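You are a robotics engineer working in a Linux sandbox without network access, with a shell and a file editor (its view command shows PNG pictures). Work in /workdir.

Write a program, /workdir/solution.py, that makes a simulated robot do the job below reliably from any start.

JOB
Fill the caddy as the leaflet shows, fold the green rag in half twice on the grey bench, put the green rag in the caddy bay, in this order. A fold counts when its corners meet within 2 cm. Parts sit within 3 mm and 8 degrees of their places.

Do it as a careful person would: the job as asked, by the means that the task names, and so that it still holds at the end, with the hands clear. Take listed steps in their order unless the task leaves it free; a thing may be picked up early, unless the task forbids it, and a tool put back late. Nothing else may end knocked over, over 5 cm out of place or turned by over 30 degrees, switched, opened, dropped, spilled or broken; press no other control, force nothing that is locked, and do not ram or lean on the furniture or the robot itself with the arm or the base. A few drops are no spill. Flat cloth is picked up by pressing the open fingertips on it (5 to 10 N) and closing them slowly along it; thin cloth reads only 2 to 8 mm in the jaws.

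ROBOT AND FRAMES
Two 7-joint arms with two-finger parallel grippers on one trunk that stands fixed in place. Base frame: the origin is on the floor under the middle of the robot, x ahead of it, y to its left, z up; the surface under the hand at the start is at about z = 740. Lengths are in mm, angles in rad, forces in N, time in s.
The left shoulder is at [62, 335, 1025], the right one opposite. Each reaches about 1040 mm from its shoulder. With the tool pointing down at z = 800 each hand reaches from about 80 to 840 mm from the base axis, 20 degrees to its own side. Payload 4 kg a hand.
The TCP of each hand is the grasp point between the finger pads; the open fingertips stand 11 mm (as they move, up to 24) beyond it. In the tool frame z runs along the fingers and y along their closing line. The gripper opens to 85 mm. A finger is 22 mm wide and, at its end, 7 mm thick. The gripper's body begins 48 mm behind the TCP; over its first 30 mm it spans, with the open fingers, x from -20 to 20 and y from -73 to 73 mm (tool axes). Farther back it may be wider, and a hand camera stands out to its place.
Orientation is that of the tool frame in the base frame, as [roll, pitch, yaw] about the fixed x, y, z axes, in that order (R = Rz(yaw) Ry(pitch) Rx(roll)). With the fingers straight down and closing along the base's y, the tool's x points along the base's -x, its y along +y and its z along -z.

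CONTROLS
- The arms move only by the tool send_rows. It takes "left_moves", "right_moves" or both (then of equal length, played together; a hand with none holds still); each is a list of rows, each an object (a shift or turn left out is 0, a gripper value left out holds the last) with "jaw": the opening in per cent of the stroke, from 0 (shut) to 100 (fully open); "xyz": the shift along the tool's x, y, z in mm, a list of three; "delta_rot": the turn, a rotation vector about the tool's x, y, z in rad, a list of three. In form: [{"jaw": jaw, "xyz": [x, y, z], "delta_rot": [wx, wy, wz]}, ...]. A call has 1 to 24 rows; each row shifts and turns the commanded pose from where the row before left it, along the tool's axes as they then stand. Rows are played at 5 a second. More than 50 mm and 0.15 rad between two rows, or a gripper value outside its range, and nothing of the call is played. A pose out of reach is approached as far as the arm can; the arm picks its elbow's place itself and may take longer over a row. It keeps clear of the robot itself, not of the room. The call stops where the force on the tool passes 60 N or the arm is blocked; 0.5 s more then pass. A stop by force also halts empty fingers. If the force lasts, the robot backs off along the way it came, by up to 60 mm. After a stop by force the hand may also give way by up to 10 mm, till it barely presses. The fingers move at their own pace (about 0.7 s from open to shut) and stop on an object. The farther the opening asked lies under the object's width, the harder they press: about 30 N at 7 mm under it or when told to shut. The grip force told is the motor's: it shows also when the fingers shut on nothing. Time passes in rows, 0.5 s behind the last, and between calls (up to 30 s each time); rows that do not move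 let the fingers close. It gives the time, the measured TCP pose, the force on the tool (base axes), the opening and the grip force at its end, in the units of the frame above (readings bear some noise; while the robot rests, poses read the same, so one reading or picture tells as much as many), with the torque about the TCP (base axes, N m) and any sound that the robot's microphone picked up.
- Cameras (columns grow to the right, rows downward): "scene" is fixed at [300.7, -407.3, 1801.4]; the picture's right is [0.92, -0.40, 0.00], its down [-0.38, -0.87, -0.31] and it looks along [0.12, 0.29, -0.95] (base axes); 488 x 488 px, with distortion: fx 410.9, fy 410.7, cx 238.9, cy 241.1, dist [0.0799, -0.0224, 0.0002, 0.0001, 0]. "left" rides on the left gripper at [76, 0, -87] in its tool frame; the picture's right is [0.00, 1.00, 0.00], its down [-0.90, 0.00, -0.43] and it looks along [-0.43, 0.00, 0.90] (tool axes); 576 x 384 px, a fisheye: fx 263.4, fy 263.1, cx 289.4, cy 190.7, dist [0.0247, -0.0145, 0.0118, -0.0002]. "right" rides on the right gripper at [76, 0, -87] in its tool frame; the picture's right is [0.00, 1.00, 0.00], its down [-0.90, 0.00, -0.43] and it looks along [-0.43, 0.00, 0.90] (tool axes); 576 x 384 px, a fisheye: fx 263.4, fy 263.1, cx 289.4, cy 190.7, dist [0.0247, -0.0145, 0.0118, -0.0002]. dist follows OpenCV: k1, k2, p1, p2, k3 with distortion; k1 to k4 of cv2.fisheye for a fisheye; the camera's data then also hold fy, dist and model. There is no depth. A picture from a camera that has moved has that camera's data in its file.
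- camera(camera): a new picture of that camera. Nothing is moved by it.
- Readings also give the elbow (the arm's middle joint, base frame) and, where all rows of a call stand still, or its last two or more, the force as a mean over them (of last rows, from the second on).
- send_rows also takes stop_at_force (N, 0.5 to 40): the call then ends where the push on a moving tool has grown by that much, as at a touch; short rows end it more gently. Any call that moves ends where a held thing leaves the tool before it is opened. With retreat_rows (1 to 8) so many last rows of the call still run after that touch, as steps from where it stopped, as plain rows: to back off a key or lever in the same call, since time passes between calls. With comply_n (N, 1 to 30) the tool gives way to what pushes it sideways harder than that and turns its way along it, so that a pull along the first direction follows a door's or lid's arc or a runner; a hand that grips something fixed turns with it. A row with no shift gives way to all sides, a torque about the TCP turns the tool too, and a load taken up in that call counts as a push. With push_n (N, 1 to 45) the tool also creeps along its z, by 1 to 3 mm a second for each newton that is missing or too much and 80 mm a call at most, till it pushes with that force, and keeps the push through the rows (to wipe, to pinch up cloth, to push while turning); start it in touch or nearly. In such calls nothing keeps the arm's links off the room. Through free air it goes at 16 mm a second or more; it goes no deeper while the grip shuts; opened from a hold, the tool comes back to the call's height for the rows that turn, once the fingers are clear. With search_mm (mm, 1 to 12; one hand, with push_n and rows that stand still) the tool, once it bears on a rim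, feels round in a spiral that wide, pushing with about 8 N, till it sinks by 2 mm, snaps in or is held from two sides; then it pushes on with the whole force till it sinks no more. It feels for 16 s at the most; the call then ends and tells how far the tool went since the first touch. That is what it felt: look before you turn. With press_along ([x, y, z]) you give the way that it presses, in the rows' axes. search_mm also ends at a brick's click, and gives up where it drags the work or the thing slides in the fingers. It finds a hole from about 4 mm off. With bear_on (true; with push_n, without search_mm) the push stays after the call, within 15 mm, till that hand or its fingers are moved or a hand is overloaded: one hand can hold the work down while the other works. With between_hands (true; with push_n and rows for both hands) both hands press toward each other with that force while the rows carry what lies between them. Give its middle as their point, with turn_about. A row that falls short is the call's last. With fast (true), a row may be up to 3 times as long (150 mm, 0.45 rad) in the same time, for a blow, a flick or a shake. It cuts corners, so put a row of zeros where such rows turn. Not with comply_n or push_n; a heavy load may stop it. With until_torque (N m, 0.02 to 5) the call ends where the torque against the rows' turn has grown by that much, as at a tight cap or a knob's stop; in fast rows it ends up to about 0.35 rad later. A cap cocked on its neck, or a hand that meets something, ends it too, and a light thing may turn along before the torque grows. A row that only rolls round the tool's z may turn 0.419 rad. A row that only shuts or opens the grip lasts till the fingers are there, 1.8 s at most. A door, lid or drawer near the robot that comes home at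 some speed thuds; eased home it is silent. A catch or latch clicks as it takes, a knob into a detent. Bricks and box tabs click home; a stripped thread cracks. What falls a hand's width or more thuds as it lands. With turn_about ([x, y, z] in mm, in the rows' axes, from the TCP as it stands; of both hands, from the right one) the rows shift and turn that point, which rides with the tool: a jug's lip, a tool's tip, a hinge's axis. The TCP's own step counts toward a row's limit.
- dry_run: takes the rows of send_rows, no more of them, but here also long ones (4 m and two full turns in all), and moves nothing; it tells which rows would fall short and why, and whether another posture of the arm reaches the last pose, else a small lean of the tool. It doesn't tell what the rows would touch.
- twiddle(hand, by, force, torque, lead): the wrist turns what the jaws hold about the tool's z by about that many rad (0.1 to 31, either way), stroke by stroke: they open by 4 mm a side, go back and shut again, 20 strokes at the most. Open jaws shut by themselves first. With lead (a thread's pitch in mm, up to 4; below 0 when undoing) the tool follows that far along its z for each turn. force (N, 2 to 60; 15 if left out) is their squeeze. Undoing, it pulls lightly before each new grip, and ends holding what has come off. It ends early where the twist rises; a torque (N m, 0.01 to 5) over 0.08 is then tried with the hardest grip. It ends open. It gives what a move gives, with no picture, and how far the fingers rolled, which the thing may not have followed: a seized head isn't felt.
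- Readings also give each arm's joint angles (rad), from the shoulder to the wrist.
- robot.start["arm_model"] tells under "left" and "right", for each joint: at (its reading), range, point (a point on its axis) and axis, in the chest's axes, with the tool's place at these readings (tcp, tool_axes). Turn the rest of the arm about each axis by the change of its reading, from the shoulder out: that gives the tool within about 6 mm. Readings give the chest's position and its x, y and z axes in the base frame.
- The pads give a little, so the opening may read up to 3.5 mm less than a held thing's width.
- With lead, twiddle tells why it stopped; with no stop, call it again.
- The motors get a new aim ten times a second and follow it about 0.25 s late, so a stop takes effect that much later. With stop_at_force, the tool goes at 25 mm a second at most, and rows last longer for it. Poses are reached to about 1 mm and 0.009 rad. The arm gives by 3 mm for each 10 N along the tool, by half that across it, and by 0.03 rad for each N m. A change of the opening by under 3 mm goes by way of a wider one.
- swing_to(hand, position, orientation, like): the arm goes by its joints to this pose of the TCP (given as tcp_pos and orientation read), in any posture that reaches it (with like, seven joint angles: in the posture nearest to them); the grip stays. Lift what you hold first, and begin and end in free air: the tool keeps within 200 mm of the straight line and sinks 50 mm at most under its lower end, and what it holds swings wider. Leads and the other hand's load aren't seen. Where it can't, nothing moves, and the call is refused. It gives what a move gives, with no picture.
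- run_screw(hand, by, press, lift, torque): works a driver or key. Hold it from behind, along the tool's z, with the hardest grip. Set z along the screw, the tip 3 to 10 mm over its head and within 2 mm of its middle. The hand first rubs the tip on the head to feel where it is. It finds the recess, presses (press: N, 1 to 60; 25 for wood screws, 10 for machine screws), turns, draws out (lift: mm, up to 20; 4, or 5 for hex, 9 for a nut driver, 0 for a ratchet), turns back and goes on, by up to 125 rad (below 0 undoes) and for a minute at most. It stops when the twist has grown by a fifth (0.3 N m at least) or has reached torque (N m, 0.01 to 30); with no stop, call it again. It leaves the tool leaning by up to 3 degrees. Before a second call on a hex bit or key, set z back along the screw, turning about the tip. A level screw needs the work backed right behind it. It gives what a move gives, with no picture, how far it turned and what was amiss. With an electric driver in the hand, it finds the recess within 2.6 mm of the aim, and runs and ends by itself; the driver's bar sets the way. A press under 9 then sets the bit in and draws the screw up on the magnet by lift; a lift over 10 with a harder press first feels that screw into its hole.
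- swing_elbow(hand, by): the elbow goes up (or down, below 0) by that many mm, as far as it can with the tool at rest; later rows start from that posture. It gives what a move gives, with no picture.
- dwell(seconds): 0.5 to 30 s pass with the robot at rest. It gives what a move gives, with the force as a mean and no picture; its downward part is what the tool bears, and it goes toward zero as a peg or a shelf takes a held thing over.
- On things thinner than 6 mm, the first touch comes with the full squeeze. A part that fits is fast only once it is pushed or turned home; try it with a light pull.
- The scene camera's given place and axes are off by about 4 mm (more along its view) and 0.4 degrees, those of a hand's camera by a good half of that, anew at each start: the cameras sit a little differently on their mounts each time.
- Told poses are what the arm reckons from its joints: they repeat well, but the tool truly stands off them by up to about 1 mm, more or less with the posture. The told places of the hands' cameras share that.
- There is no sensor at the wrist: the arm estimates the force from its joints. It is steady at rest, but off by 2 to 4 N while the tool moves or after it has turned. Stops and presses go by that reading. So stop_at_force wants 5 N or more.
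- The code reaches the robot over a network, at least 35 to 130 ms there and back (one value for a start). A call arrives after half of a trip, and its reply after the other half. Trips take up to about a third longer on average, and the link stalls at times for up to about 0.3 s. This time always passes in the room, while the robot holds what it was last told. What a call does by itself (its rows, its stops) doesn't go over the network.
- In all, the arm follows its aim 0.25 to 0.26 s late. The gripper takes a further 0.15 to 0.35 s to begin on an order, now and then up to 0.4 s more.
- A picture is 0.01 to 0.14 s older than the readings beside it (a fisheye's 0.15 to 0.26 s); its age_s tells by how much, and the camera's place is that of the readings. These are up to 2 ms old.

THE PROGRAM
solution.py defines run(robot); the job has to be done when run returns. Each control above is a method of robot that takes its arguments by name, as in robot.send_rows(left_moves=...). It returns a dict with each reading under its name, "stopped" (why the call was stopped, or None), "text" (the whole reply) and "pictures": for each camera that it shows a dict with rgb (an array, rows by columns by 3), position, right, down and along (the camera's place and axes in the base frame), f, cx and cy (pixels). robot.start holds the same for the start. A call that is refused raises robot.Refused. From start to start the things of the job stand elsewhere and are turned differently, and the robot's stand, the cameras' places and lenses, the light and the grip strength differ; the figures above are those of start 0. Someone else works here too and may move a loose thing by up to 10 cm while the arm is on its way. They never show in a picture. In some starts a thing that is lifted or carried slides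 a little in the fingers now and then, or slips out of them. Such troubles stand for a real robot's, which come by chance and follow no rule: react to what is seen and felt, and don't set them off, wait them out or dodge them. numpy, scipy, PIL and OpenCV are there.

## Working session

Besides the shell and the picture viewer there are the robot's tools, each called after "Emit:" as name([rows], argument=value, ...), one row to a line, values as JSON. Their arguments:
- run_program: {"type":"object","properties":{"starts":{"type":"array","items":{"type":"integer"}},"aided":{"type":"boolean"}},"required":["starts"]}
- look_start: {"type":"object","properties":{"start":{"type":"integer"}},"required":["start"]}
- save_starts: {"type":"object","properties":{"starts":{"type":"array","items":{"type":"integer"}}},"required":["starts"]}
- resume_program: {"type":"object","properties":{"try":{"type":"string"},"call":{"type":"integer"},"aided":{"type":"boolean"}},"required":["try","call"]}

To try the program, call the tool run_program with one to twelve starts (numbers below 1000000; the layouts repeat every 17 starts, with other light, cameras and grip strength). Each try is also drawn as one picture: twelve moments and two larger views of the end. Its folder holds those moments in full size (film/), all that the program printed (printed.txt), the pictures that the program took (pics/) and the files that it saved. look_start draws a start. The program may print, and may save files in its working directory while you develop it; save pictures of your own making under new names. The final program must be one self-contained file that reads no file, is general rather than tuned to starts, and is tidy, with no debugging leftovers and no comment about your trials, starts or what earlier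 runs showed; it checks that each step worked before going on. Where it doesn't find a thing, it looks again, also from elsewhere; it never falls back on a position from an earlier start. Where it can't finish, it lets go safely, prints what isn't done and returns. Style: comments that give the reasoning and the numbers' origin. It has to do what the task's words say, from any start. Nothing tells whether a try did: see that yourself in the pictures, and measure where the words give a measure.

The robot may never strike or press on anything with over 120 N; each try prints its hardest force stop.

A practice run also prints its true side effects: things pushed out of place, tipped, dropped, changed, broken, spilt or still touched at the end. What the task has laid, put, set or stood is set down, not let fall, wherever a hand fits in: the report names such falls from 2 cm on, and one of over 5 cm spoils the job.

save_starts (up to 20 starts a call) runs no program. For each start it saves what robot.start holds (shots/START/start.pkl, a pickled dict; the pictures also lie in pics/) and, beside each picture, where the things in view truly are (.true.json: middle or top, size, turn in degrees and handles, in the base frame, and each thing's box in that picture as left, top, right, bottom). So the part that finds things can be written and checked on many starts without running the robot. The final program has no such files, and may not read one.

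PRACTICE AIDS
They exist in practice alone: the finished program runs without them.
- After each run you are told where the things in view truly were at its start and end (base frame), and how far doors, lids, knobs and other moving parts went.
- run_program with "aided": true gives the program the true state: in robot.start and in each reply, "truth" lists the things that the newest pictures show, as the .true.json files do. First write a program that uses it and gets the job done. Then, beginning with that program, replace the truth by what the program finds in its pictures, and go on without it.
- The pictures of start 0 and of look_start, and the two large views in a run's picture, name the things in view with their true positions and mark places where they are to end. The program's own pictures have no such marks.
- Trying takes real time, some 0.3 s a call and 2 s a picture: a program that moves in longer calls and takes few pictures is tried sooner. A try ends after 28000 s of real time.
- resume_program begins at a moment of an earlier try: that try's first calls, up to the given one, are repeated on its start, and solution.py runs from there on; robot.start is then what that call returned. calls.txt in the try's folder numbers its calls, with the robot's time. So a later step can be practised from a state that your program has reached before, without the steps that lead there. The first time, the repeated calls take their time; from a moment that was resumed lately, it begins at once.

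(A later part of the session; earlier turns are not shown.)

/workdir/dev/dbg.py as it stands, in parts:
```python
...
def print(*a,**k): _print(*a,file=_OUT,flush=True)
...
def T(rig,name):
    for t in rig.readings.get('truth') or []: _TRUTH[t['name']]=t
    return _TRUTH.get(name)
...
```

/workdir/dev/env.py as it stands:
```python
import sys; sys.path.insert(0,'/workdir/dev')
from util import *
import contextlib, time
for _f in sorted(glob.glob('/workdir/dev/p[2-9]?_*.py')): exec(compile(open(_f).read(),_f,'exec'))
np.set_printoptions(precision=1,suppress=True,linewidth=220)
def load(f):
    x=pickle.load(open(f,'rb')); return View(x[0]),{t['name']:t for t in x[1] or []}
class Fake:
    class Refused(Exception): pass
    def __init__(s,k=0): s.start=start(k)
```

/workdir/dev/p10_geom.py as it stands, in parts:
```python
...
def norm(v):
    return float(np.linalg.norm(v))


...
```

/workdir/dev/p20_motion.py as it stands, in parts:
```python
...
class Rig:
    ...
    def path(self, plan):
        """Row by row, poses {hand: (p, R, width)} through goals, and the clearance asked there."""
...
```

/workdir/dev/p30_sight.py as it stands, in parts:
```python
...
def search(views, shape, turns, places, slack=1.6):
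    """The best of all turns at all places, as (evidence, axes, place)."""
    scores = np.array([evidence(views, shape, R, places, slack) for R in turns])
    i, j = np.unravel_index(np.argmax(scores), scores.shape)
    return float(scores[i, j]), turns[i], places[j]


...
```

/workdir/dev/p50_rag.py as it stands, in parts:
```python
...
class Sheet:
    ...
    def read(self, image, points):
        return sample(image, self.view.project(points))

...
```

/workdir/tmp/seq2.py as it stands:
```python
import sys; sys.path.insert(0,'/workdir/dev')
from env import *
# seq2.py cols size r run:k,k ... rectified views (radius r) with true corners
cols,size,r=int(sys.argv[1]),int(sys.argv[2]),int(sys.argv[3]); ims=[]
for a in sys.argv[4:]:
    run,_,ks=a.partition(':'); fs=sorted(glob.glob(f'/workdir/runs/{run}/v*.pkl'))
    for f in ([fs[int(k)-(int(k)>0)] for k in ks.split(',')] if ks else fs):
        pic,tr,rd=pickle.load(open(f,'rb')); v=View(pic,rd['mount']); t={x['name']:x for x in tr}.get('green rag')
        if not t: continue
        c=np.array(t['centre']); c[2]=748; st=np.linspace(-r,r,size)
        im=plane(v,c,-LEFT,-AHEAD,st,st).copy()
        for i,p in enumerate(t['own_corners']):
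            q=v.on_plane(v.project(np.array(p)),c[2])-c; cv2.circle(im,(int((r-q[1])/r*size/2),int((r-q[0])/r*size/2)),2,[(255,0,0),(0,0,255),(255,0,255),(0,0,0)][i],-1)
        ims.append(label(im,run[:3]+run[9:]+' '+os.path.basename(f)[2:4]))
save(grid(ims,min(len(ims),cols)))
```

```bash
cd /workdir; cat > tmp/rb.py <<'E'
import sys,glob,re,os
for d in sorted(glob.glob(f'/workdir/runs/{sys.argv[1]}_start*'),key=lambda s:int(s.split('start')[1])):
    out=[]
    if not os.path.exists(d+'/out.txt'): continue
    if len(sys.argv)>3 and d.split('start')[1] not in sys.argv[3:]: continue
    txt=open(d+'/out.txt').read()
    if 'FILLED' in txt: txt=txt[txt.index('FILLED')+7:]
    elif 'site ' in txt: txt=txt[-300:]
    for l in txt.splitlines():
        l=l.rstrip(); m=re.match(r'\[(\d+) v(\d+) t=(\d+)\] (.*)',l)
        if not m: out.append('{'+l.strip()[:100]+'}'); continue
        n,v,t,s=m.groups()
        if s.startswith('layout'): continue
        if s.startswith('pinch'): s=re.sub(r' w| c',' ',s[6:]).replace('6.5 ','').replace('L ','L').replace('R ','R'); out.append(s+';')
        elif s.startswith('laid'): p=s.split(); out.append(f'{p[0]} {p[2]} {p[4]} v{v}|')
        elif s.startswith('drawn'): out.append(s[6:]+f' v{v}')
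        elif s.startswith(('held','off','QUARTER','STOWED','stroked','unstroked')) and sys.argv[2:3]!=['full']: out.append(s.split()[0]+' '+re.search(r'max (\d+)',s)[1]+(' '+s[s.index('centre'):s.index(' None')] if 'centre' in s else ''))
        else: out.append(f'<{t}s #{n} v{v} {s[:110]}>'.replace(', ',','))
    print(d.split('/')[-1],' '.join(out)); print()
E
python3 tmp/rb.py 059 full; cat runs/059_start36/out.txt runs/059_start40/out.txt | tail -5
```

```text
059_start34 <399s #212 v39 OPEN> L2.4 1@35; E176 v39 L2.1 0@48; E271 v40 L0.3 2@25; 8 L2.4 2@16; E234 v41 L2.7 0@39; E338 v42 R2.7 2@95; laid 299 0.35 v43| R2.1 3@41; laid 195 0.7 v44| L2.4 1@26 R2.4 2@21; laid 268 0.81 v45| L2.4 1@56 R2.4 2@61; <714s #323 v46 FOLD1 1.6 [127,125,-51,-54]> laid 246 0.45 v46| <729s #329 v46 F1 [10,7]> <741s #334 v47 HALF top-bottom [[-9,4],[-6,4]] z [-9,-12,1,3] [297. 144.]> <752s #337 v47 OVER jut 27 2.7> <762s #341 v48 held 2.4 fixed-moved [-4,9,-15] max 19 x [2,2,1,-5] y [-10,2,2,8] z [12,21,1,2]> <765s #343 v48 off fixed-moved [-4,10,-5] max 21 x [2,2,2,-6] y [-11,2,2,8] z [5,7,1,1]> <770s #346 v49 F2 [  6. 144.] top 759.0> <782s #349 v49 OVER jut 63 7.5> <793s #353 v50 BAY 90 6.0 max 30> <802s #356 v50 STOWED max 16 x [-5,1,0,4] y [5,4,-10,1] z [8,12,7,7] centre [4.7 5.2 8. ] None 0.25> <808s #359 v51 CHECKED [149.5 141.    0.9]> <821s #364 v52 REVIEWED> {done}

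059_start36 {6 t=164]  check 0.56 [0,0,0] 0/0} <183s #87 v17  held True err [0,-1,0] 0/0 cad [0.1,-0.2] -0.4> <185s #88 v17  creep False [-0.4,0.1,5.6] [0,0,0]> <192s #92 v17  creep True [0.6,0.1,-18.1] [0,0,0]> <197s #96 v18 plan brown bottle lean -0.00 d11 side -0.3 None> <200s #99 v19  check 0.74 [0,0,0] 0/0>

059_start37 <401s #210 v34 OPEN> L2.3 3@33; E332 v34 R2.1 0@83; laid 288 0.53 v35| R2.1 0@27; laid 185 0.44 v36| <514s #252 v37 OPEN> L0.0 1@47; 8 L2.3 1@42; E341 v37 R2.1 3@71; laid 308 0.43 v38| R2.8 0@27; laid 224 0.27 v39| <643s #301 v40 OPEN> L2.1 3@42; E331 v40 R3.2 0@75; laid 297 0.47 v41| R2.3 2@30; laid 199 0.79 v42| L2.3 0@26 R2.3 1@25; laid 259 0.83 v43| L2.3 0@61 R2.3 1@59; <819s #365 v44 FOLD1 1.6 [127,125,-53,-54]> laid 245 0.47 v44| <834s #371 v44 F1 [6,1]> <844s #375 v45 HALF top-bottom [[-2,6],[-1,0]] z [-10,1,2,-7] [288. 146.]> <855s #378 v45 OVER jut 29 2.8> <864s #382 v46 held 2.3 fixed-moved [-4,1,-20] max 6 x [2,-1,-2,2] y [0,-2,4,-2] z [24,1,2,20]> <868s #384 v46 off fixed-moved [-2,2,-4] max 9 x [0,0,-2,2] y [2,-2,4,-4] z [6,1,2,6]> <872s #387 v47 F2 [  7. 149.] top 751.0> <885s #391 v47 OVER jut 67 8.5> <896s #395 v48 BAY 87 5.3 max 23> <905s #398 v48 STOWED max 13 x [-4,0,6,-2] y [-4,0,4,-1] z [10,7,8,9] centre [1.3 6.  7. ] None 0.26> <912s #402 v49 CHECKED [156.6 141.    0.9]> <923s #407 v50 REVIEWED> {done}

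059_start38 <810s #391 v68 OPEN> L3.2 3@37; E272 v68 L2.0 3@37; E200 v69 <874s #414 v69 RECOVER None> {!418 ['left hand out of reach, : row 3 (row 3: joint 1 at its end ; short by 7.0 mm and 0.0 rad)']} {!420 ['left hand out of reach, : row 1 (row 1: joint 1 at its end ; short by 14.0 mm and 0.0 rad)']} {!421 ['left hand out of reach, : row 3 (row 3: joint 1 at its end ; short by 15.0 mm and 0.0 rad)']} {!423 ['left hand out of reach, : row 1 (row 1: joint 1 at its end ; short by 9.0 mm and 0.0 rad)']} {!424 ['left hand out of reach, : row 2 (row 2: joint 1 at its end ; short by 17.0 mm and 0.0 rad)']} {!425 ['left hand out of reach, : row 1 (row 1: joint 1 at its end ; short by 15.0 mm and 0.0 rad)']} {!426 ['left hand out of reach, : row 1 (row 1: joint 1 at its end ; short by 16.0 mm and 0.0 rad)']} {trying again: the right hand cannot look at the rag} <928s #439 v71 OPEN> L10.0 3@19; E241 v71 L2.4 2@3; E236 v72 L4.4 2@28; E254 v73 <1022s #475 v73 RECOVER None> {!479 ['left hand out of reach, : row 3 (row 3: joint 1 at its end ; short by 7.0 mm and 0.0 rad)']} {!481 ['left hand out of reach, : row 1 (row 1: joint 1 at its end ; short by 14.0 mm and 0.0 rad)']} {!482 ['left hand out of reach, : row 2 (row 2: joint 1 at its end ; short by 8.0 mm and 0.0 rad)']} {!483 ['left hand out of reach, : row 1 (row 1: joint 1 at its end ; short by 16.0 mm and 0.0 rad)']} {!484 ['left hand out of reach, : row 1 (row 1: joint 1 at its end ; short by 16.0 mm and 0.0 rad)']} {!487 ['left hand out of reach, : row 7 (row 7: joint 1 at its end ; short by 19.0 mm and 0.017 rad)'} {!488 ['left hand out of reach, : row 1 (row 1: joint 1 at its end ; short by 14.0 mm and 0.0 rad)']} {!489 ['left hand out of reach, : row 1 (row 1: joint 1 at its end ; short by 12.0 mm and 0.0 rad)']} {!490 ['left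 hand out of reach, : row 1 (row 1: joint 1 at its end ; short by 16.0 mm and 0.0 rad)']} {!491 ['left hand out of reach, : row 1 (row 1: joint 1 at its end ; short by 16.0 mm and 0.0 rad)']} {trying again: the right hand cannot look at the rag} <1077s #504 v75 OPEN> L2.0 3@32; E365 v75 R2.0 2@65; laid 327 0.53 v76| R2.0 0@27; <1189s #541 v77 via -29 -48> laid 227 0.77 v77| <1193s #543 v77 RECOVER None> {not done, as the rag could not be spread: fold the rag twice and put it in the bay; check the filled}

059_start40 {creep False [-0.8,0.0,6.5] [0,1,1]} <323s #189 v34  creep True [0.1,-0.2,-17.8] [0,0,0]> <328s #193 v35 plan jar lean -0.00 d11 side -0.3 None> <333s #196 v36  check 0.76 [0,0,0] 0/0> <347s #206 v37  held True err [0,1,0] 0/0 cad [-0.7,0.1] 0.0> <350s #207 v37  creep False [0.6,-0.2,5.9] [1,-1,1]>

059_start43 <416s #214 v36 OPEN> L3.8 3@12; E288 v36 R2.9 3@75; laid 275 0.3 v37| R2.6 3@33; laid 194 0.57 v38| <532s #255 v39 OPEN> L2.9 2@33; E314 v39 R4.5 1@39; laid 281 0.32 v40| R2.6 1@37; laid 225 0.65 v41| L2.6 3@28 R2.9 0@31; laid 260 0.81 v42| L2.6 3@63 R2.6 0@60; <710s #319 v43 FOLD1 1.6 [126,125,-53,-60]> laid 250 0.45 v43| <724s #325 v43 F1 [12,7]> <734s #329 v44 HALF top-bottom [[-6,10],[-6,3]] z [1,3,-2,-10] [299. 144.]> <745s #332 v44 OVER jut 29 3.5> <754s #336 v45 held 2.9 fixed-moved [-12,8,-22] max 25 x [-4,-8,6,6] y [-1,10,-11,3] z [1,3,15,33]> <758s #338 v45 off fixed-moved [-10,10,-4] max 22 x [-4,-7,4,6] y [0,10,-8,-2] z [1,3,1,10]> <762s #341 v46 F2 [  6. 147.] top 757.0> <773s #344 v46 OVER jut 55 7.7> <783s #348 v47 BAY 98 6.1 max 38> <792s #351 v47 STOWED max 29 x [4,12,-8,-8] y [6,10,-8,-10] z [7,10,7,9] centre [10.7  7.5 14. ] None 0.2> <797s #354 v48 RECOVER (152.27210998535156,126.83926391601562,np.float64(0.7820200685607147))> {trying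 again: in the bay the rag measures 152 by 127 mm} <821s #367 v50 OPEN> L2.6 3@42; E275 v50 R2.6 2@36; laid 266 0.55 v51| L2.6 0@30 R2.6 1@24; laid 262 0.82 v53| L2.6 0@61 R2.6 1@58; <960s #422 v54 FOLD1 1.6 [128,127,-52,-53]> laid 249 0.45 v54| <975s #428 v54 F1 [7,7]> <986s #432 v55 HALF top-bottom [[-6,-3],[-7,-1]] z [-16,1,2,-3] [298. 145.]> <996s #435 v55 OVER jut 28 3.2> <1005s #439 v56 held 2.9 fixed-moved [0,-2,-20] max 6 x [3,2,-2,-2] y [-1,0,-2,3] z [28,1,3,15]> <1008s #441 v56 off fixed-moved [4,-1,-2] max 7 x [0,4,0,-3] y [0,0,-2,0] z [5,1,2,3]> <1013s #444 v57 F2 [  4. 148.] top 753.0> <1024s #447 v57 OVER jut 61 8.0> <1034s #451 v58 BAY 91 4.8 max 33> <1042s #454 v58 STOWED max 12 x [-8,4,2,2] y [-2,-2,1,3] z [10,7,8,10] centre [ 0.4  3.5 11. ] None 0.22> <1046s #457 v59 RECOVER (153.93756103515625,131.067138671875,np.float64(0.8181439655295569))> {trying again: in the bay the rag measures 154 by 131 mm} <1069s #470 v61 OPEN> L2.6 0@39; E302 v61 <1118s #488 v63 OPEN> L3.2 1@9; E240 v63 L4.5 0@37; E309 v64 R3.5 2@64; laid 326 0.34 v65| R4.5 3@39; laid 189 0.3 v66| <1265s #541 v66 RECOVER (153.93756103515625,131.067138671875,np.float64(0.8181439655295569))> {not done, as the rag could not be spread: fold the rag twice and put it in the bay; check the filled}

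059_start44 <388s #216 v39 OPEN> L6.4 2@36; E152 v39 L2.0 3@38; E341 v40 R0.0 0@46; 8 R2.0 0@45; laid 334 0.54 v41| R2.4 0@33; laid 229 0.58 v42| <544s #276 v43 OPEN> L2.0 0@19; E356 v43 {!290 STOP stopped in row 2 (right hand): the held thing left the tool; the commanded pose is now the} R0.0 1@80; 8 R3.2 1@71; laid 314 0.37 v44| R2.4 3@5; laid 230 0.77 v45| L2.4 3@25 R2.4 2@20; laid 270 0.81 v46| L2.4 3@62 R2.4 2@61; <739s #344 v47 FOLD1 1.6 [128,125,-54,-58]> laid 248 0.48 v47| <754s #350 v47 F1 [10,3]> <764s #354 v48 HALF top-bottom [[-6,8],[1,3]] z [8,2,1,2] [295. 144.]> <775s #357 v48 OVER jut 27 3.2> <784s #361 v49 held 2.8 fixed-moved [-12,6,-16] max 29 x [14,-8,-4,-2] y [-12,7,-1,6] z [6,2,1,29]> <787s #363 v49 off fixed-moved [-12,9,-4] max 29 x [13,-8,-4,-2] y [-12,8,0,2] z [1,2,1,11]> <792s #366 v50 F2 [  6. 146.] top 760.0> <803s #369 v50 OVER jut 63 8.0> <812s #373 v51 BAY 90 6.4 max 16> <821s #376 v51 STOWED max 22 x [-10,10,5,-6] y [-3,5,1,-2] z [7,8,7,9] centre [1.4 7.7 6. ] None 0.26> <826s #379 v52 CHECKED [149.8 142.6   0.9]> <841s #385 v53 REVIEWED> {done}

059_start45 <334s #194 v34 OPEN> L4.0 1@21; E183 v34 L2.1 3@38; E327 v35 R2.1 0@28; laid 311 0.56 v36| R2.1 0@48; laid 207 0.8 v37| L2.3 2@23 R2.3 1@29; laid 265 0.8 v38| L2.3 2@60 R2.1 1@61; <545s #271 v39 FOLD1 1.6 [128,126,-51,-53]> laid 236 0.45 v39| <562s #277 v39 F1 [10,8]> <573s #281 v40 HALF top-bottom [[-10,-1],[-8,2]] z [2,1,-12,-4] [298. 143.]> <584s #284 v40 OVER jut 28 2.7> <594s #288 v41 held 2.7 fixed-moved [-7,2,-20] max 15 x [-8,1,7,0] y [1,1,1,-3] z [2,1,27,16]> <597s #290 v41 off fixed-moved [-4,2,-3] max 10 x [-6,2,4,-1] y [1,1,0,-3] z [2,1,6,3]> <602s #293 v42 F2 [  3. 149.] top 757.0> <614s #296 v42 OVER jut 58 6.7> <624s #300 v43 BAY 95 4.4 max 35> <632s #303 v43 STOWED max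 10 x [3,5,-3,-5] y [4,-1,-1,-1] z [9,7,11,9] centre [ 1.9  8.4 11. ] None 0.21> <637s #306 v44 RECOVER (144.9852294921875,134.91159057617188,np.float64(0.8317149132634422))> {trying again: in the bay the rag measures 145 by 135 mm} <663s #320 v46 OPEN> L8.0 2@154; E158 v46 L2.3 2@39; E340 v47 R2.7 1@41; laid 314 0.51 v48| R1.7 1@45; laid 207 0.48 v49| <830s #378 v50 OPEN> L2.3 0@40; E294 v50 R2.3 3@40; laid 317 0.62 v51| R2.3 1@38; laid 227 0.77 v52| L2.3 3@29 R2.3 2@23; laid 261 0.81 v53| L2.3 3@59 R2.3 2@63; <1002s #442 v54 FOLD1 1.6 [127,125,-51,-53]> laid 238 0.47 v54| <1017s #448 v54 F1 [15,13]> <1028s #452 v55 HALF top-bottom [[-12,9],[-11,7]] z [-3,3,1,-6] [300. 143.]> <1039s #455 v55 OVER jut 27 3.1> <1048s #459 v56 held 2.7 fixed-moved [-8,12,-18] max 26 x [1,-9,1,7] y [-13,11,1,1] z [14,3,1,27]> <1052s #461 v56 off fixed-moved [-6,12,0] max 24 x [1,-7,2,5] y [-12,11,1,0] z [1,4,1,5]> <1056s #464 v57 F2 [  8. 150.] top 758.0> <1067s #467 v57 OVER jut 61 5.2> <1077s #471 v58 BAY 89 4.0 max 46> <1086s #474 v58 STOWED max 27 x [-15,10,11,-7] y [3,-1,-5,2] z [7,9,7,12] centre [ 3.1  1.8 14. ] None 0.23> <1092s #477 v59 RECOVER (150.8765411376953,129.07150268554688,np.float64(0.8395612589250008))> {trying again: in the bay the rag measures 151 by 129 mm} <1121s #492 v61 OPEN> L3.1 3@107; E276 v61 R3.1 1@95; laid 196 0.31 v62| <1199s #518 v62 RECOVER (150.8765411376953,129.07150268554688,np.float64(0.8395612589250008))> {not done, as the rag could not be spread: fold the rag twice and put it in the bay; check the filled}

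059_start47 <369s #201 v34 OPEN> L3.0 2@24; E158 v34 L2.2 0@53; E338 v35 <442s #223 v35 RECOVER None> {trying again: the right hand cannot look at the rag} <477s #238 v37 OPEN> L2.2 2@68; E316 v37 R2.2 3@79; laid 279 0.38 v38| R2.2 3@40; laid 211 0.29 v39| <600s #279 v40 OPEN> L7.0 1@73; E274 v40 L3.0 0@39; E344 v41 <672s #301 v41 RECOVER None> {trying again: the right hand cannot look at the rag} <705s #316 v43 OPEN> L0.0 2@61; 8 L3.7 2@41; E282 v43 R1.9 3@38; laid 223 0.4 v44| L2.2 3@24 R3.7 0@58; laid 210 0.48 v45| <841s #364 v46 OPEN> L3.3 0@32; E327 v46 R3.0 2@77; laid 282 0.32 v47| R2.2 1@13; laid 205 0.72 v48| L2.2 1@26 R2.2 2@23; laid 264 0.84 v49| L2.2 1@54 R2.2 2@64; <1016s #426 v50 FOLD1 1.6 [127,126,-52,-60]> <1028s #430 v50 via -29 -52> laid 252 0.48 v50| <1032s #432 v50 F1 [7,7]> <1043s #436 v51 HALF top-bottom [[-5,5],[-3,6]] z [-10,-8,1,10] [293. 143.]> <1053s #439 v51 OVER jut 26 3.3> <1063s #443 v52 held 3.0 fixed-moved [-2,4,-16] max 14 x [-1,3,1,-3] y [-8,3,-2,6] z [25,20,1,11]> <1066s #445 v52 off fixed-moved [0,4,-5] max 16 x [0,0,2,-2] y [-10,6,-1,6] z [8,9,1,6]> <1070s #448 v53 F2 [  7. 146.] top 756.0> <1083s #452 v53 OVER jut 67 8.5> <1093s #456 v54 BAY 86 4.4 max 32> <1102s #459 v54 STOWED max 23 x [-15,0,8,7] y [-4,3,-3,3] z [7,10,7,8] centre [ 4.6  6.2 11. ] None 0.24> <1107s #462 v55 RECOVER (150.4741668701172,148.11656188964844,np.float64(0.809234997326884))> {trying again: in the bay the rag measures 150 by 148 mm} <1129s #474 v57 OPEN> L2.2 1@40; E232 v57 L2.2 2@30; E365 v58 R3.7 0@39; laid 366 0.38 v59| R3.3 3@43; laid 184 0.36 v60| <1293s #528 v60 RECOVER (150.4741668701172,148.11656188964844,np.float64(0.809234997326884))> {not done, as the rag could not be spread: fold the rag twice and put it in the bay; check the filled}

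059_start48 <328s #194 v34 OPEN> L4.5 2@32; E116 v34 <354s #204 v35 RECOVER None> {trying again: the rag is not in view} <380s #218 v37 OPEN> L3.6 3@18; E287 v37 R6.4 2@42; laid 216 0.29 v38| <458s #245 v39 OPEN> L0.0 2@32; {!255 STOP stopped in row 2 (left hand): the held thing left the tool; the commanded pose is now the } 8 L0.0 2@33; 9.5 L2.0 2@33; {!263 STOP stopped in row 23 (left hand): the held thing left the tool; the commanded pose is now the} <512s #263 v39 RECOVER None> {trying again: stopped in row 23 (left hand): the held thing left the tool; the commanded pose is now} <535s #276 v41 OPEN> L3.1 0@43; E130 v41 L3.1 0@52; E218 v42 L10.1 1@39; E325 v43 R2.0 0@38; laid 322 0.46 v44| R2.5 2@40; laid 201 0.52 v45| <727s #345 v46 OPEN> L3.1 2@19; E298 v46 R2.5 1@37; laid 279 0.52 v47| R2.5 1@33; laid 229 0.73 v48| L2.5 3@23 R2.5 0@27; laid 264 0.82 v49| L2.5 3@56 R2.5 0@62; <900s #407 v50 FOLD1 1.6 [129,123,-52,-55]> laid 251 0.47 v50| <914s #413 v50 F1 [7,3]> <926s #417 v51 HALF top-bottom [[-6,3],[-2,2]] z [1,2,-6,-11] [299. 146.]> <936s #420 v51 OVER jut 27 3.1> <946s #424 v52 held 2.8 fixed-moved [-9,0,-18] max 15 x [-2,-8,6,2] y [-2,1,-5,5] z [1,2,12,28]> <949s #426 v52 off fixed-moved [-11,2,-8] max 17 x [-2,-8,8,4] y [-1,2,-5,3] z [1,2,7,12]> <954s #429 v53 F2 [  5. 149.] top 760.0> <965s #432 v53 OVER jut 59 7.6> <974s #436 v54 BAY 94 6.4 max 34> <983s #439 v54 STOWED max 9 x [6,0,-3,-3] y [-2,4,-2,1] z [7,9,10,12] centre [ 5.7  1.1 14. ] None 0.19> <988s #442 v55 RECOVER (165.83126831054688,109.28073120117188,np.float64(0.7897236431859255))> {trying again: in the bay the rag measures 166 by 109 mm} <1015s #456 v57 OPEN> {!461 STOP stopped in row 2 (left hand): the held thing left the tool; the commanded pose is now the } L0.0 0@41; 8 L7.3 0@33; E42 v57 <1069s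 #474 v58 RECOVER (165.83126831054688,109.28073120117188,np.float64(0.7897236431859255))> {trying again: the rag is not in view} <1099s #488 v60 OPEN> L8.7 0@20; E-17 v60 <1130s #499 v61 RECOVER (165.83126831054688,109.28073120117188,np.float64(0.7897236431859255))> {trying again: the rag is not in view} <1151s #509 v62 RECOVER (165.83126831054688,109.28073120117188,np.float64(0.7897236431859255))> {not done, as the rag could not be spread: fold the rag twice and put it in the bay; check the filled}

059_start49 <358s #219 v39 OPEN> L3.5 1@47; E218 v39 L2.0 3@39; E313 v40 R1.7 0@20; laid 293 0.67 v41| R4.1 2@32; laid 249 0.33 v42| <507s #273 v43 OPEN> L4.3 2@42; E227 v43 L2.3 3@98; E274 v44 R2.0 1@90; laid 216 0.6 v45| <621s #315 v46 OPEN> L2.3 2@38; E363 v46 R2.9 1@45; laid 314 0.37 v47| R2.3 1@34; laid 230 0.8 v48| L2.3 3@23 R2.3 0@27; laid 264 0.82 v49| L2.3 3@55 R2.3 0@62; <784s #379 v50 FOLD1 1.6 [127,125,-50,-57]> laid 245 0.45 v50| <798s #385 v50 F1 [10,8]> <809s #389 v51 HALF top-bottom [[-7,7],[-4,7]] z [1,1,-6,-16] [295. 145.]> <820s #392 v51 OVER jut 31 2.9> <829s #396 v52 held 2.3 fixed-moved [-12,-6,-22] max 16 x [-2,-9,6,6] y [-6,0,0,6] z [1,1,19,28]> <832s #398 v52 off fixed-moved [-12,-4,-20] max 16 x [-2,-9,6,6] y [-6,1,-1,5] z [1,1,19,22]> <836s #401 v53 F2 [  5. 152.] top 762.0> <848s #404 v53 OVER jut 50 8.1> <858s #408 v54 BAY 103 7.2 max 39> <867s #411 v54 STOWED max 9 x [-1,-5,1,4] y [-2,2,-2,3] z [7,7,13,24] centre [-7.5  9.5  6. ] None 0.26> <870s #414 v55 CHECKED [154.1 144.6   0.9]> <881s #419 v56 REVIEWED> {done}

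059_start50 <328s #189 v34 OPEN> L4.1 2@19; E263 v34 L1.9 3@36; E342 v35 R1.9 1@49; laid 343 0.5 v36| R1.9 2@45; laid 205 0.52 v37| <470s #245 v38 OPEN> L1.9 0@18; E302 v38 R5.9 3@37; laid 242 0.27 v39| R3.3 1@31; laid 323 0.45 v40| L2.2 0@45 R2.2 3@18; laid 215 0.61 v41| L2.2 3@28 R2.2 2@26; laid 254 0.79 v42| L2.2 3@57 R2.2 2@67; <698s #323 v43 FOLD1 1.6 [125,121,-52,-59]> laid 245 0.45 v43| <712s #329 v43 F1 [11,7]> <723s #333 v44 HALF top-bottom [[-6,9],[-7,2]] z [-9,14,1,-11] [296. 144.]> <734s #336 v44 OVER jut 32 3.0> <743s #340 v45 held 3.0 fixed-moved [-10,0,-16] max 25 x [12,-8,-2,-1] y [-10,4,-4,11] z [14,12,1,30]> <747s #342 v45 off fixed-moved [-12,0,-16] max 27 x [12,-9,-3,0] y [-12,4,-5,12] z [11,11,1,33]> <752s #345 v46 F2 [  7. 147.] top 774.0> <764s #348 v46 OVER jut 41 5.9> <774s #352 v47 BAY 111 3.3 max 59> <782s #355 v47 STOWED max 21 x [-6,-4,-4,14] y [-4,0,0,4] z [16,16,7,20] centre [-5.7  3.1  5. ] None 0.26> <787s #358 v48 CHECKED [147.6 145.8   0.9]> <801s #364 v49 REVIEWED> {done}

[189 v34 t=323]  creep True [0.1,-0.2,-17.8] [0,0,0]
[193 v35 t=328] plan jar lean -0.00 d11 side -0.3 None
[196 v36 t=333]  check 0.76 [0,0,0] 0/0
[206 v37 t=347]  held True err [0,1,0] 0/0 cad [-0.7,0.1] 0.0
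[207 v37 t=350]  creep False [0.6,-0.2,5.9] [1,-1,1]
```

```bash
cd /workdir; python3 tmp/seq2.py 4 330 125 059_start34:47,48,49,51 059_start37:45,46,47,49 059_start43:44,45,46,48 059_start43:55,56,57,59
```

```text
(no output)
```

View /workdir/tmp/a.png

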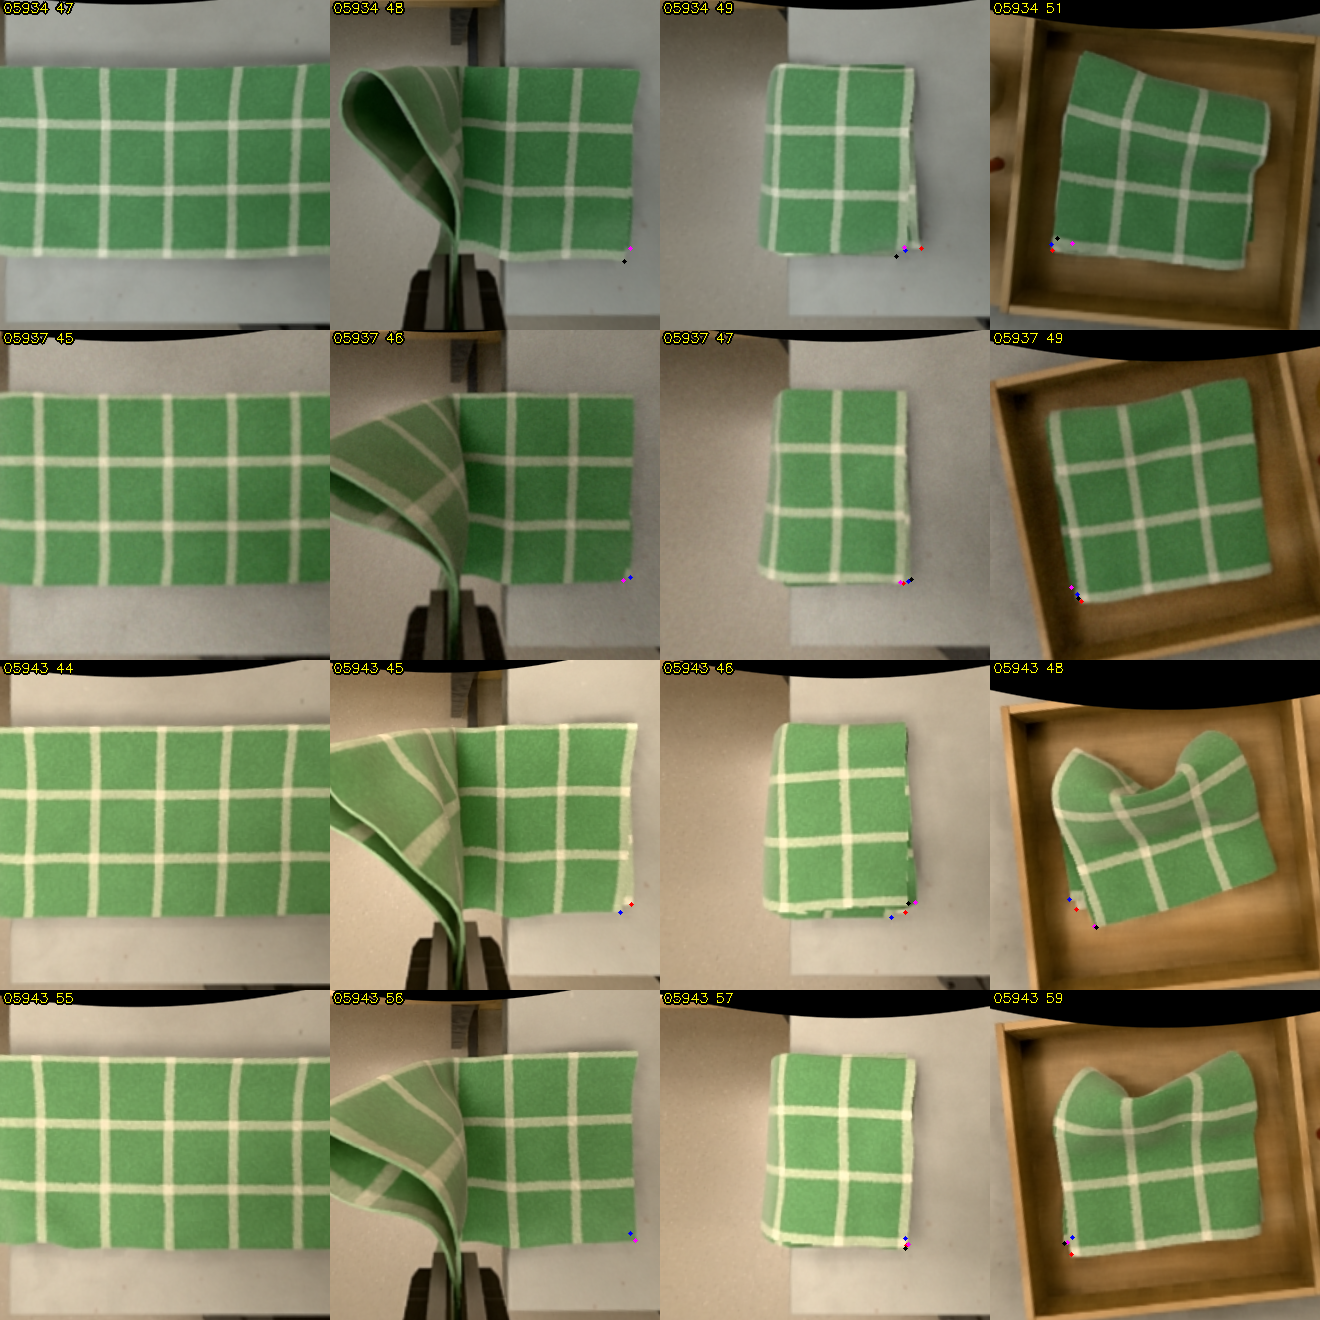

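```bash
cd /workdir; python3 tmp/seq2.py 4 330 125 059_start44:48,49,50,52 059_start45:55,56,57,59 059_start47:51,52,53,55 059_start48:51,52,53,55; cp tmp/a.png tmp/b.png; python3 tmp/seq2.py 4 330 125 059_start49:51,52,53,55 059_start50:44,45,46,48 059_start45:40,41,42,44
```

```text
(no output)
```

View /workdir/tmp/b.png

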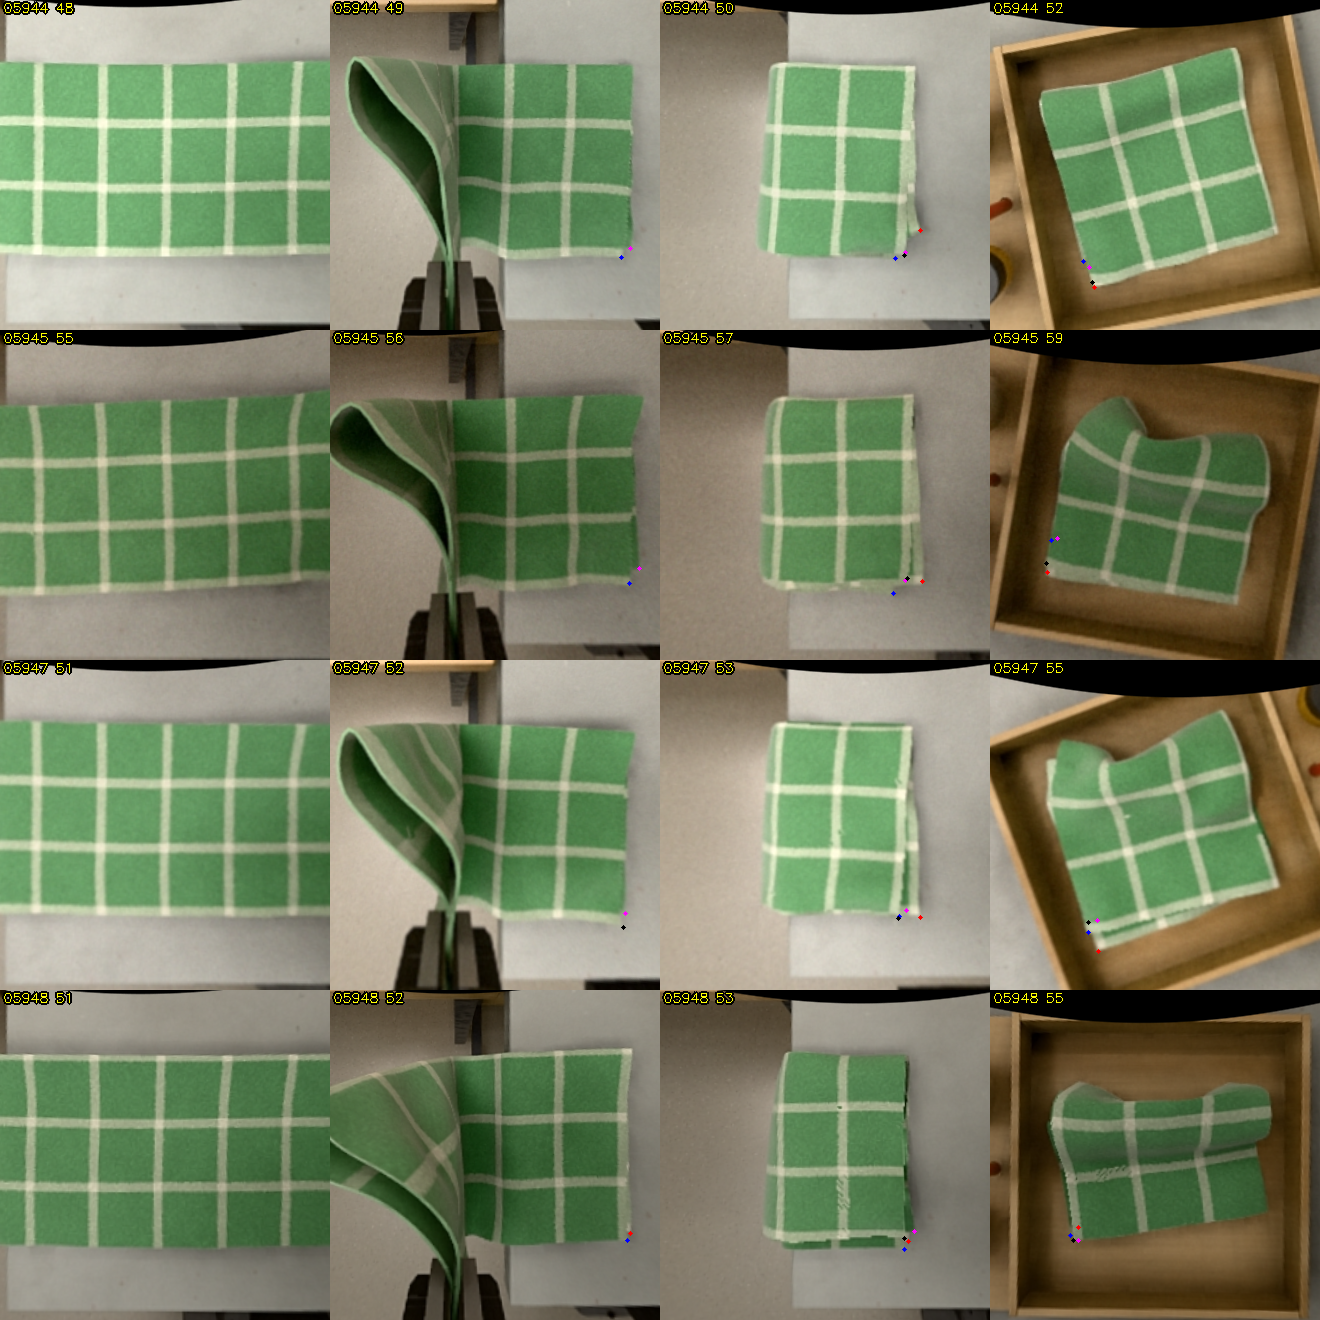

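View /workdir/tmp/a.png

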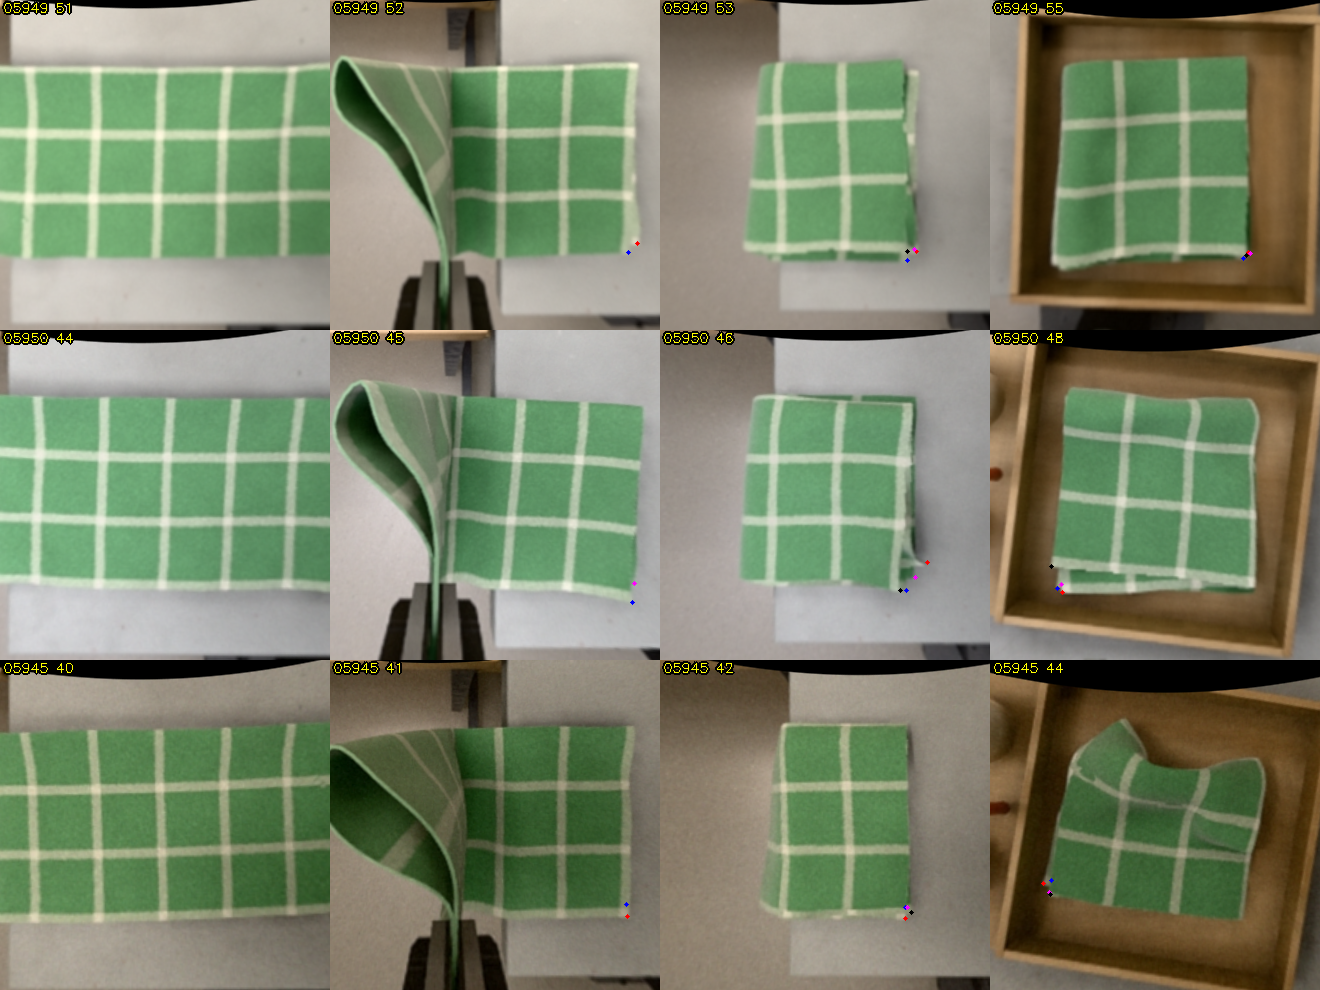

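```bash
cd /workdir; cat > tmp/st.py <<'E'
import sys,glob,re,json,numpy as np
from scipy.spatial.transform import Rotation
np.set_printoptions(precision=0,suppress=True,linewidth=220)
def tip(r,h): return np.array(r[h+'_tcp_pos'])+24.5*Rotation.from_euler('xyz',r[h+'_orientation']).as_matrix()[:,2]
def f(v): return '('+','.join(f'{x:3.0f}' for x in v)+')'
for run in sys.argv[1:]:
  for d in sorted(glob.glob(f'/workdir/runs/{run}_start*'),key=lambda s:int(s.split('start')[1])):
    try: L={}; txt=open(d+'/out.txt').read()
    except: continue
    last=None; st={}
    for l in open(d+'/log.jsonl'):
        try: r=json.loads(l)
        except: break
        for t in r.get('truth') or []:
            if t['name']=='green rag': last=np.array(t['own_corners'],float)
        st={**st,**r,'c':last}; L[r['n']]=st
    ev=[(int(m[1]),m[2]) for m in re.finditer(r'\[(\d+) v\d+ t=\d+\] (FOLD1|F1|HALF|OVER|held \d|off|F2|BAY|STOWED)',txt)]
    for i,(n,e) in enumerate(ev):
        r=L[n]; c=r['c']
        if e=='FOLD1':
            l,rt=tip(r,'left'),tip(r,'right'); ee=(l-rt)*[1,1,0]; ee/=np.linalg.norm(ee); nn=np.cross(ee,[0,0,1])
            o=np.argsort(c@nn); T=sorted(o[:2],key=lambda i:c[i]@ee); B=[3-0,0]
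            B=sorted(o[2:],key=lambda i:c[i]@ee); ids=[B[0],T[0],T[1],B[1]]  # Bf Tf Tm Bm
            print(d.split('/')[-1],'ang',f'{np.degrees(np.arctan2(ee[0],ee[1])):.0f}','R',f([(rt-c[T[0]])@nn,(rt-c[T[0]])@ee]),'L',f([(l-c[T[1]])@nn,(l-c[T[1]])@ee]),'far R',f([(rt-c[B[0]])@nn,(rt-c[B[0]])@ee]),'L',f([(l-c[B[1]])@nn,(l-c[B[1]])@ee]),end=' ')
        elif e=='HALF':
            print('T-B right',f((c[ids[1]]-c[ids[0]])[:2]),'left',f((c[ids[2]]-c[ids[3]])[:2]),'len T,B',f([np.linalg.norm(c[ids[1]]-c[ids[2]]),np.linalg.norm(c[ids[0]]-c[ids[3]])]))
        elif e.startswith('held'):
            h=next(L[k] for k in range(n,0,-1) if L[k]['control']=='camera'); c0=h['c']; o=c0[ids[0]]*[1,1,0]+[0,0,740]
            print('    hover Tf',f((c0[ids[1]]-o)[:2]),'Tm,Bm-tip',f(c0[ids[2]]-tip(h,'left')),f(c0[ids[3]]-tip(h,'left')),'| held tip',f(tip(r,'left')-o),*[f(c[k]-o) for k in ids],end='')
        elif e=='F2': print(' | F2',*[f((c[k]-o)[:2]) for k in ids])
    print(end='')
E
python3 tmp/st.py 059 055
```

```text
059_start34 ang -0 R (127, 25) L (125,-30) far R (-54, 27) L (-51,-22) T-B right ( -9,  4) left ( -6,  4) len T,B (291,291)
    hover Tf ( -9,  6) Tm,Bm-tip (-55, -0, 24) (-46,  8, 19) | held tip ( 48, 25, 17) (  0,  7,  1) ( -6, 13,  2) (  1, -5, 12) (  1,  7, 21) | F2 (  1,  7) ( -6, 13) (  2, -6) (  1,  7)
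059_start37 ang -2 R (125, 23) L (127,-25) far R (-53, 24) L (-54,-23) T-B right ( -2,  6) left ( -1,  0) len T,B (289,295)
    hover Tf ( -2,  6) Tm,Bm-tip (-47, -2, 23) (-47, -1, 19) | held tip ( 45, 27, 17) ( -4,  4,  1) ( -5, 10,  2) ( -1,  5, 20) ( -1,  7, 24) | F2 ( -4,  4) ( -5, 10) ( -1,  2) ( -4,  8)
059_start43 ang -3 R (126, 17) L (125,-31) far R (-53, 26) L (-60, -3) T-B right ( -6, 10) left ( -6,  3) len T,B (286,293)
    hover Tf ( -5, 10) Tm,Bm-tip (-45,-15, 24) (-41,  1, 22) | held tip ( 44, 28, 18) ( -7,  6,  1) (-10, 17,  3) (  4, -4, 15) (  3, 10, 33) | F2 ( -7,  6) (-10, 17) (  1, -2) (  3,  5)
059_start43 ang -0 R (127, 28) L (128,-21) far R (-52, 22) L (-53,-27) T-B right ( -6, -3) left ( -7, -1) len T,B (293,292)
    hover Tf ( -5, -3) Tm,Bm-tip (-51, -8, 17) (-44, -4, 23) | held tip ( 43, 26, 16) ( -2,  5,  1) ( -6,  3,  3) ( -6,  8, 15) ( -1,  4, 28) | F2 ( -2,  5) ( -6,  3) ( -9,  5) ( -6,  5)
059_start44 ang -1 R (128, 23) L (125,-30) far R (-54, 28) L (-58,-22) T-B right ( -6,  8) left (  1,  3) len T,B (292,297)
    hover Tf ( -6,  8) Tm,Bm-tip (-51, -5, 25) (-52,  4, 17) | held tip ( 48, 27, 18) ( -4,  6,  1) ( -9, 14,  2) ( 13, -5,  6) ( -2, 13, 29) | F2 ( -4,  6) ( -8, 14) ( 13, -6) ( -2,  8)
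059_start45 ang -3 R (128, 36) L (126,-29) far R (-51, 32) L (-53,-26) T-B right (-10, -1) left ( -8,  2) len T,B (295,292)
    hover Tf ( -9,  0) Tm,Bm-tip (-54,  1, 25) (-45,  2, 24) | held tip ( 47, 25, 17) ( -3,  2,  1) (-12,  2,  2) ( -4, -2, 16) (  3,  2, 27) | F2 ( -3,  2) (-11,  2) ( -6, -2) ( -1,  1)
059_start45 ang -1 R (125, 28) L (127,-31) far R (-51, 36) L (-53,-22) T-B right (-12,  9) left (-11,  7) len T,B (293,295)
    hover Tf (-11,  9) Tm,Bm-tip (-52,-15, 24) (-43, -4, 17) | held tip ( 45, 29, 18) ( -4, 13,  1) (-14, 23,  3) ( -4, -1, 14) (  2, 13, 27) | F2 ( -5, 13) (-14, 23) ( -6,  0) ( -2, 12)
059_start47 ang -1 R (126, 21) L (127,-27) far R (-60, 17) L (-52,-14) T-B right ( -5,  5) left ( -3,  6) len T,B (293,291)
    hover Tf ( -5,  7) Tm,Bm-tip (-54, -5, 25) (-47, -5, 12) | held tip ( 50, 24, 17) (  1,  3,  1) ( -3, 11, 11) ( -1, -3, 25) (  3,  8, 20) | F2 (  1,  3) ( -4, 10) ( -2, -6) ( -1, 10)
059_start48 ang 0 R (129, 23) L (123,-28) far R (-55, 27) L (-52,-20) T-B right ( -6,  3) left ( -2,  2) len T,B (291,292)
    hover Tf ( -5,  3) Tm,Bm-tip (-44,-12, 21) (-43, -3, 20) | held tip ( 42, 27, 17) ( -5,  3,  1) (-11,  6,  2) (  3,  0, 12) ( -1, 10, 28) | F2 ( -5,  3) (-11,  6) (  5, -1) (  1,  7)
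059_start49 ang -1 R (127, 20) L (125,-26) far R (-57, 24) L (-50,-20) T-B right ( -7,  7) left ( -4,  7) len T,B (289,290)
    hover Tf ( -7,  7) Tm,Bm-tip (-46, -6, 25) (-43, -3, 22) | held tip ( 41, 33, 17) (-10, -2,  1) (-17,  5,  1) ( -2,  4, 19) ( -2, 11, 28) | F2 (-10, -2) (-17,  5) ( -2,  3) ( -2,  9)
059_start50 ang -3 R (125, 20) L (121,-33) far R (-59, 33) L (-52,-20) T-B right ( -6,  9) left ( -7,  2) len T,B (285,291)
    hover Tf ( -6, 10) Tm,Bm-tip (-51,-11, 25) (-45,  1, 22) | held tip ( 47, 30, 17) (  0, -2,  1) ( -6,  6, 12) ( 14, -8, 14) (  1, 13, 30) | F2 (  0, -2) ( -6,  7) ( 15, -9) (  3, 15)
055_start0 ang -1 R (128, 22) L (127,-33) far R (-53, 27) L (-52,-24) T-B right ( -9,  5) left ( -5, 10) len T,B (292,287)
    hover Tf ( -9,  6) Tm,Bm-tip (-48, -5, 29) (-44,  2, 25) | held tip ( 42, 37, 18) (  0,  5,  1) ( -8, 10,  4) ( -4,  7, 26) ( -1, 16, 32)055_start1 ang 0 R (129, 34) L (126,-28) far R (-50, 29) L (-55,-27) T-B right (-11, -2) left ( -8,  4) len T,B (297,292)
    hover Tf (-10, -2) Tm,Bm-tip (-43,-13, 24) (-39, -3, 23) | held tip ( 38, 15, 19) (  6, -6,  1) ( -3, -9,  3) ( -4,-13, 24) (  0, -6, 34)055_start3 ang -2 R (126, 24) L (127,-27) far R (-54, 27) L (-52,-21) T-B right ( -9,  8) left ( -1,  6) len T,B (291,293)
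    hover Tf ( -8,  9) Tm,Bm-tip (-50, -5, 24) (-45, 14, 16) | held tip ( 45, 32, 18) (  0,  0,  1) ( -5,  6,  3) ( -2,  5, 19) ( -3, 22, 31)055_start10 ang -1 R (127, 24) L (123,-24) far R (-53, 27) L (-52,-19) T-B right ( -5,  6) left (  1,  4) len T,B (293,295)
    hover Tf ( -5,  5) Tm,Bm-tip (-47, -3, 20) (-46, -1, 14) | held tip ( 43, 37, 18) ( -1,  7,  1) ( -5, 12,  3) ( -2, 14, 19) ( -3, 23, 23)055_start13 ang -1 R (127, 23) L (123,-25) far R (-54, 28) L (-55,-22) T-B right ( -4,  7) left (  0,  2) len T,B (292,297)
    hover Tf ( -4,  7) Tm,Bm-tip (-53,  7, 21) (-49, 16, 17) | held tip ( 51, 18, 19) (  1, -6,  1) ( -3,  1,  4) (  4,-10, 17) (  1,  0, 25)055_start14 ang -0 R (121, 24) L (127,-21) far R (-54, 19) L (-45, -7) T-B right ( -3,  2) left ( -6,  0) len T,B (293,294)
    hover Tf ( -3,  2) Tm,Bm-tip (-47,-12, 17) (-43,  1, 19) | held tip ( 38,  6, 18) ( -1,  4,  2) ( -6,  5, 10) (-10,-11, 20) ( -5,-10, 28)
```

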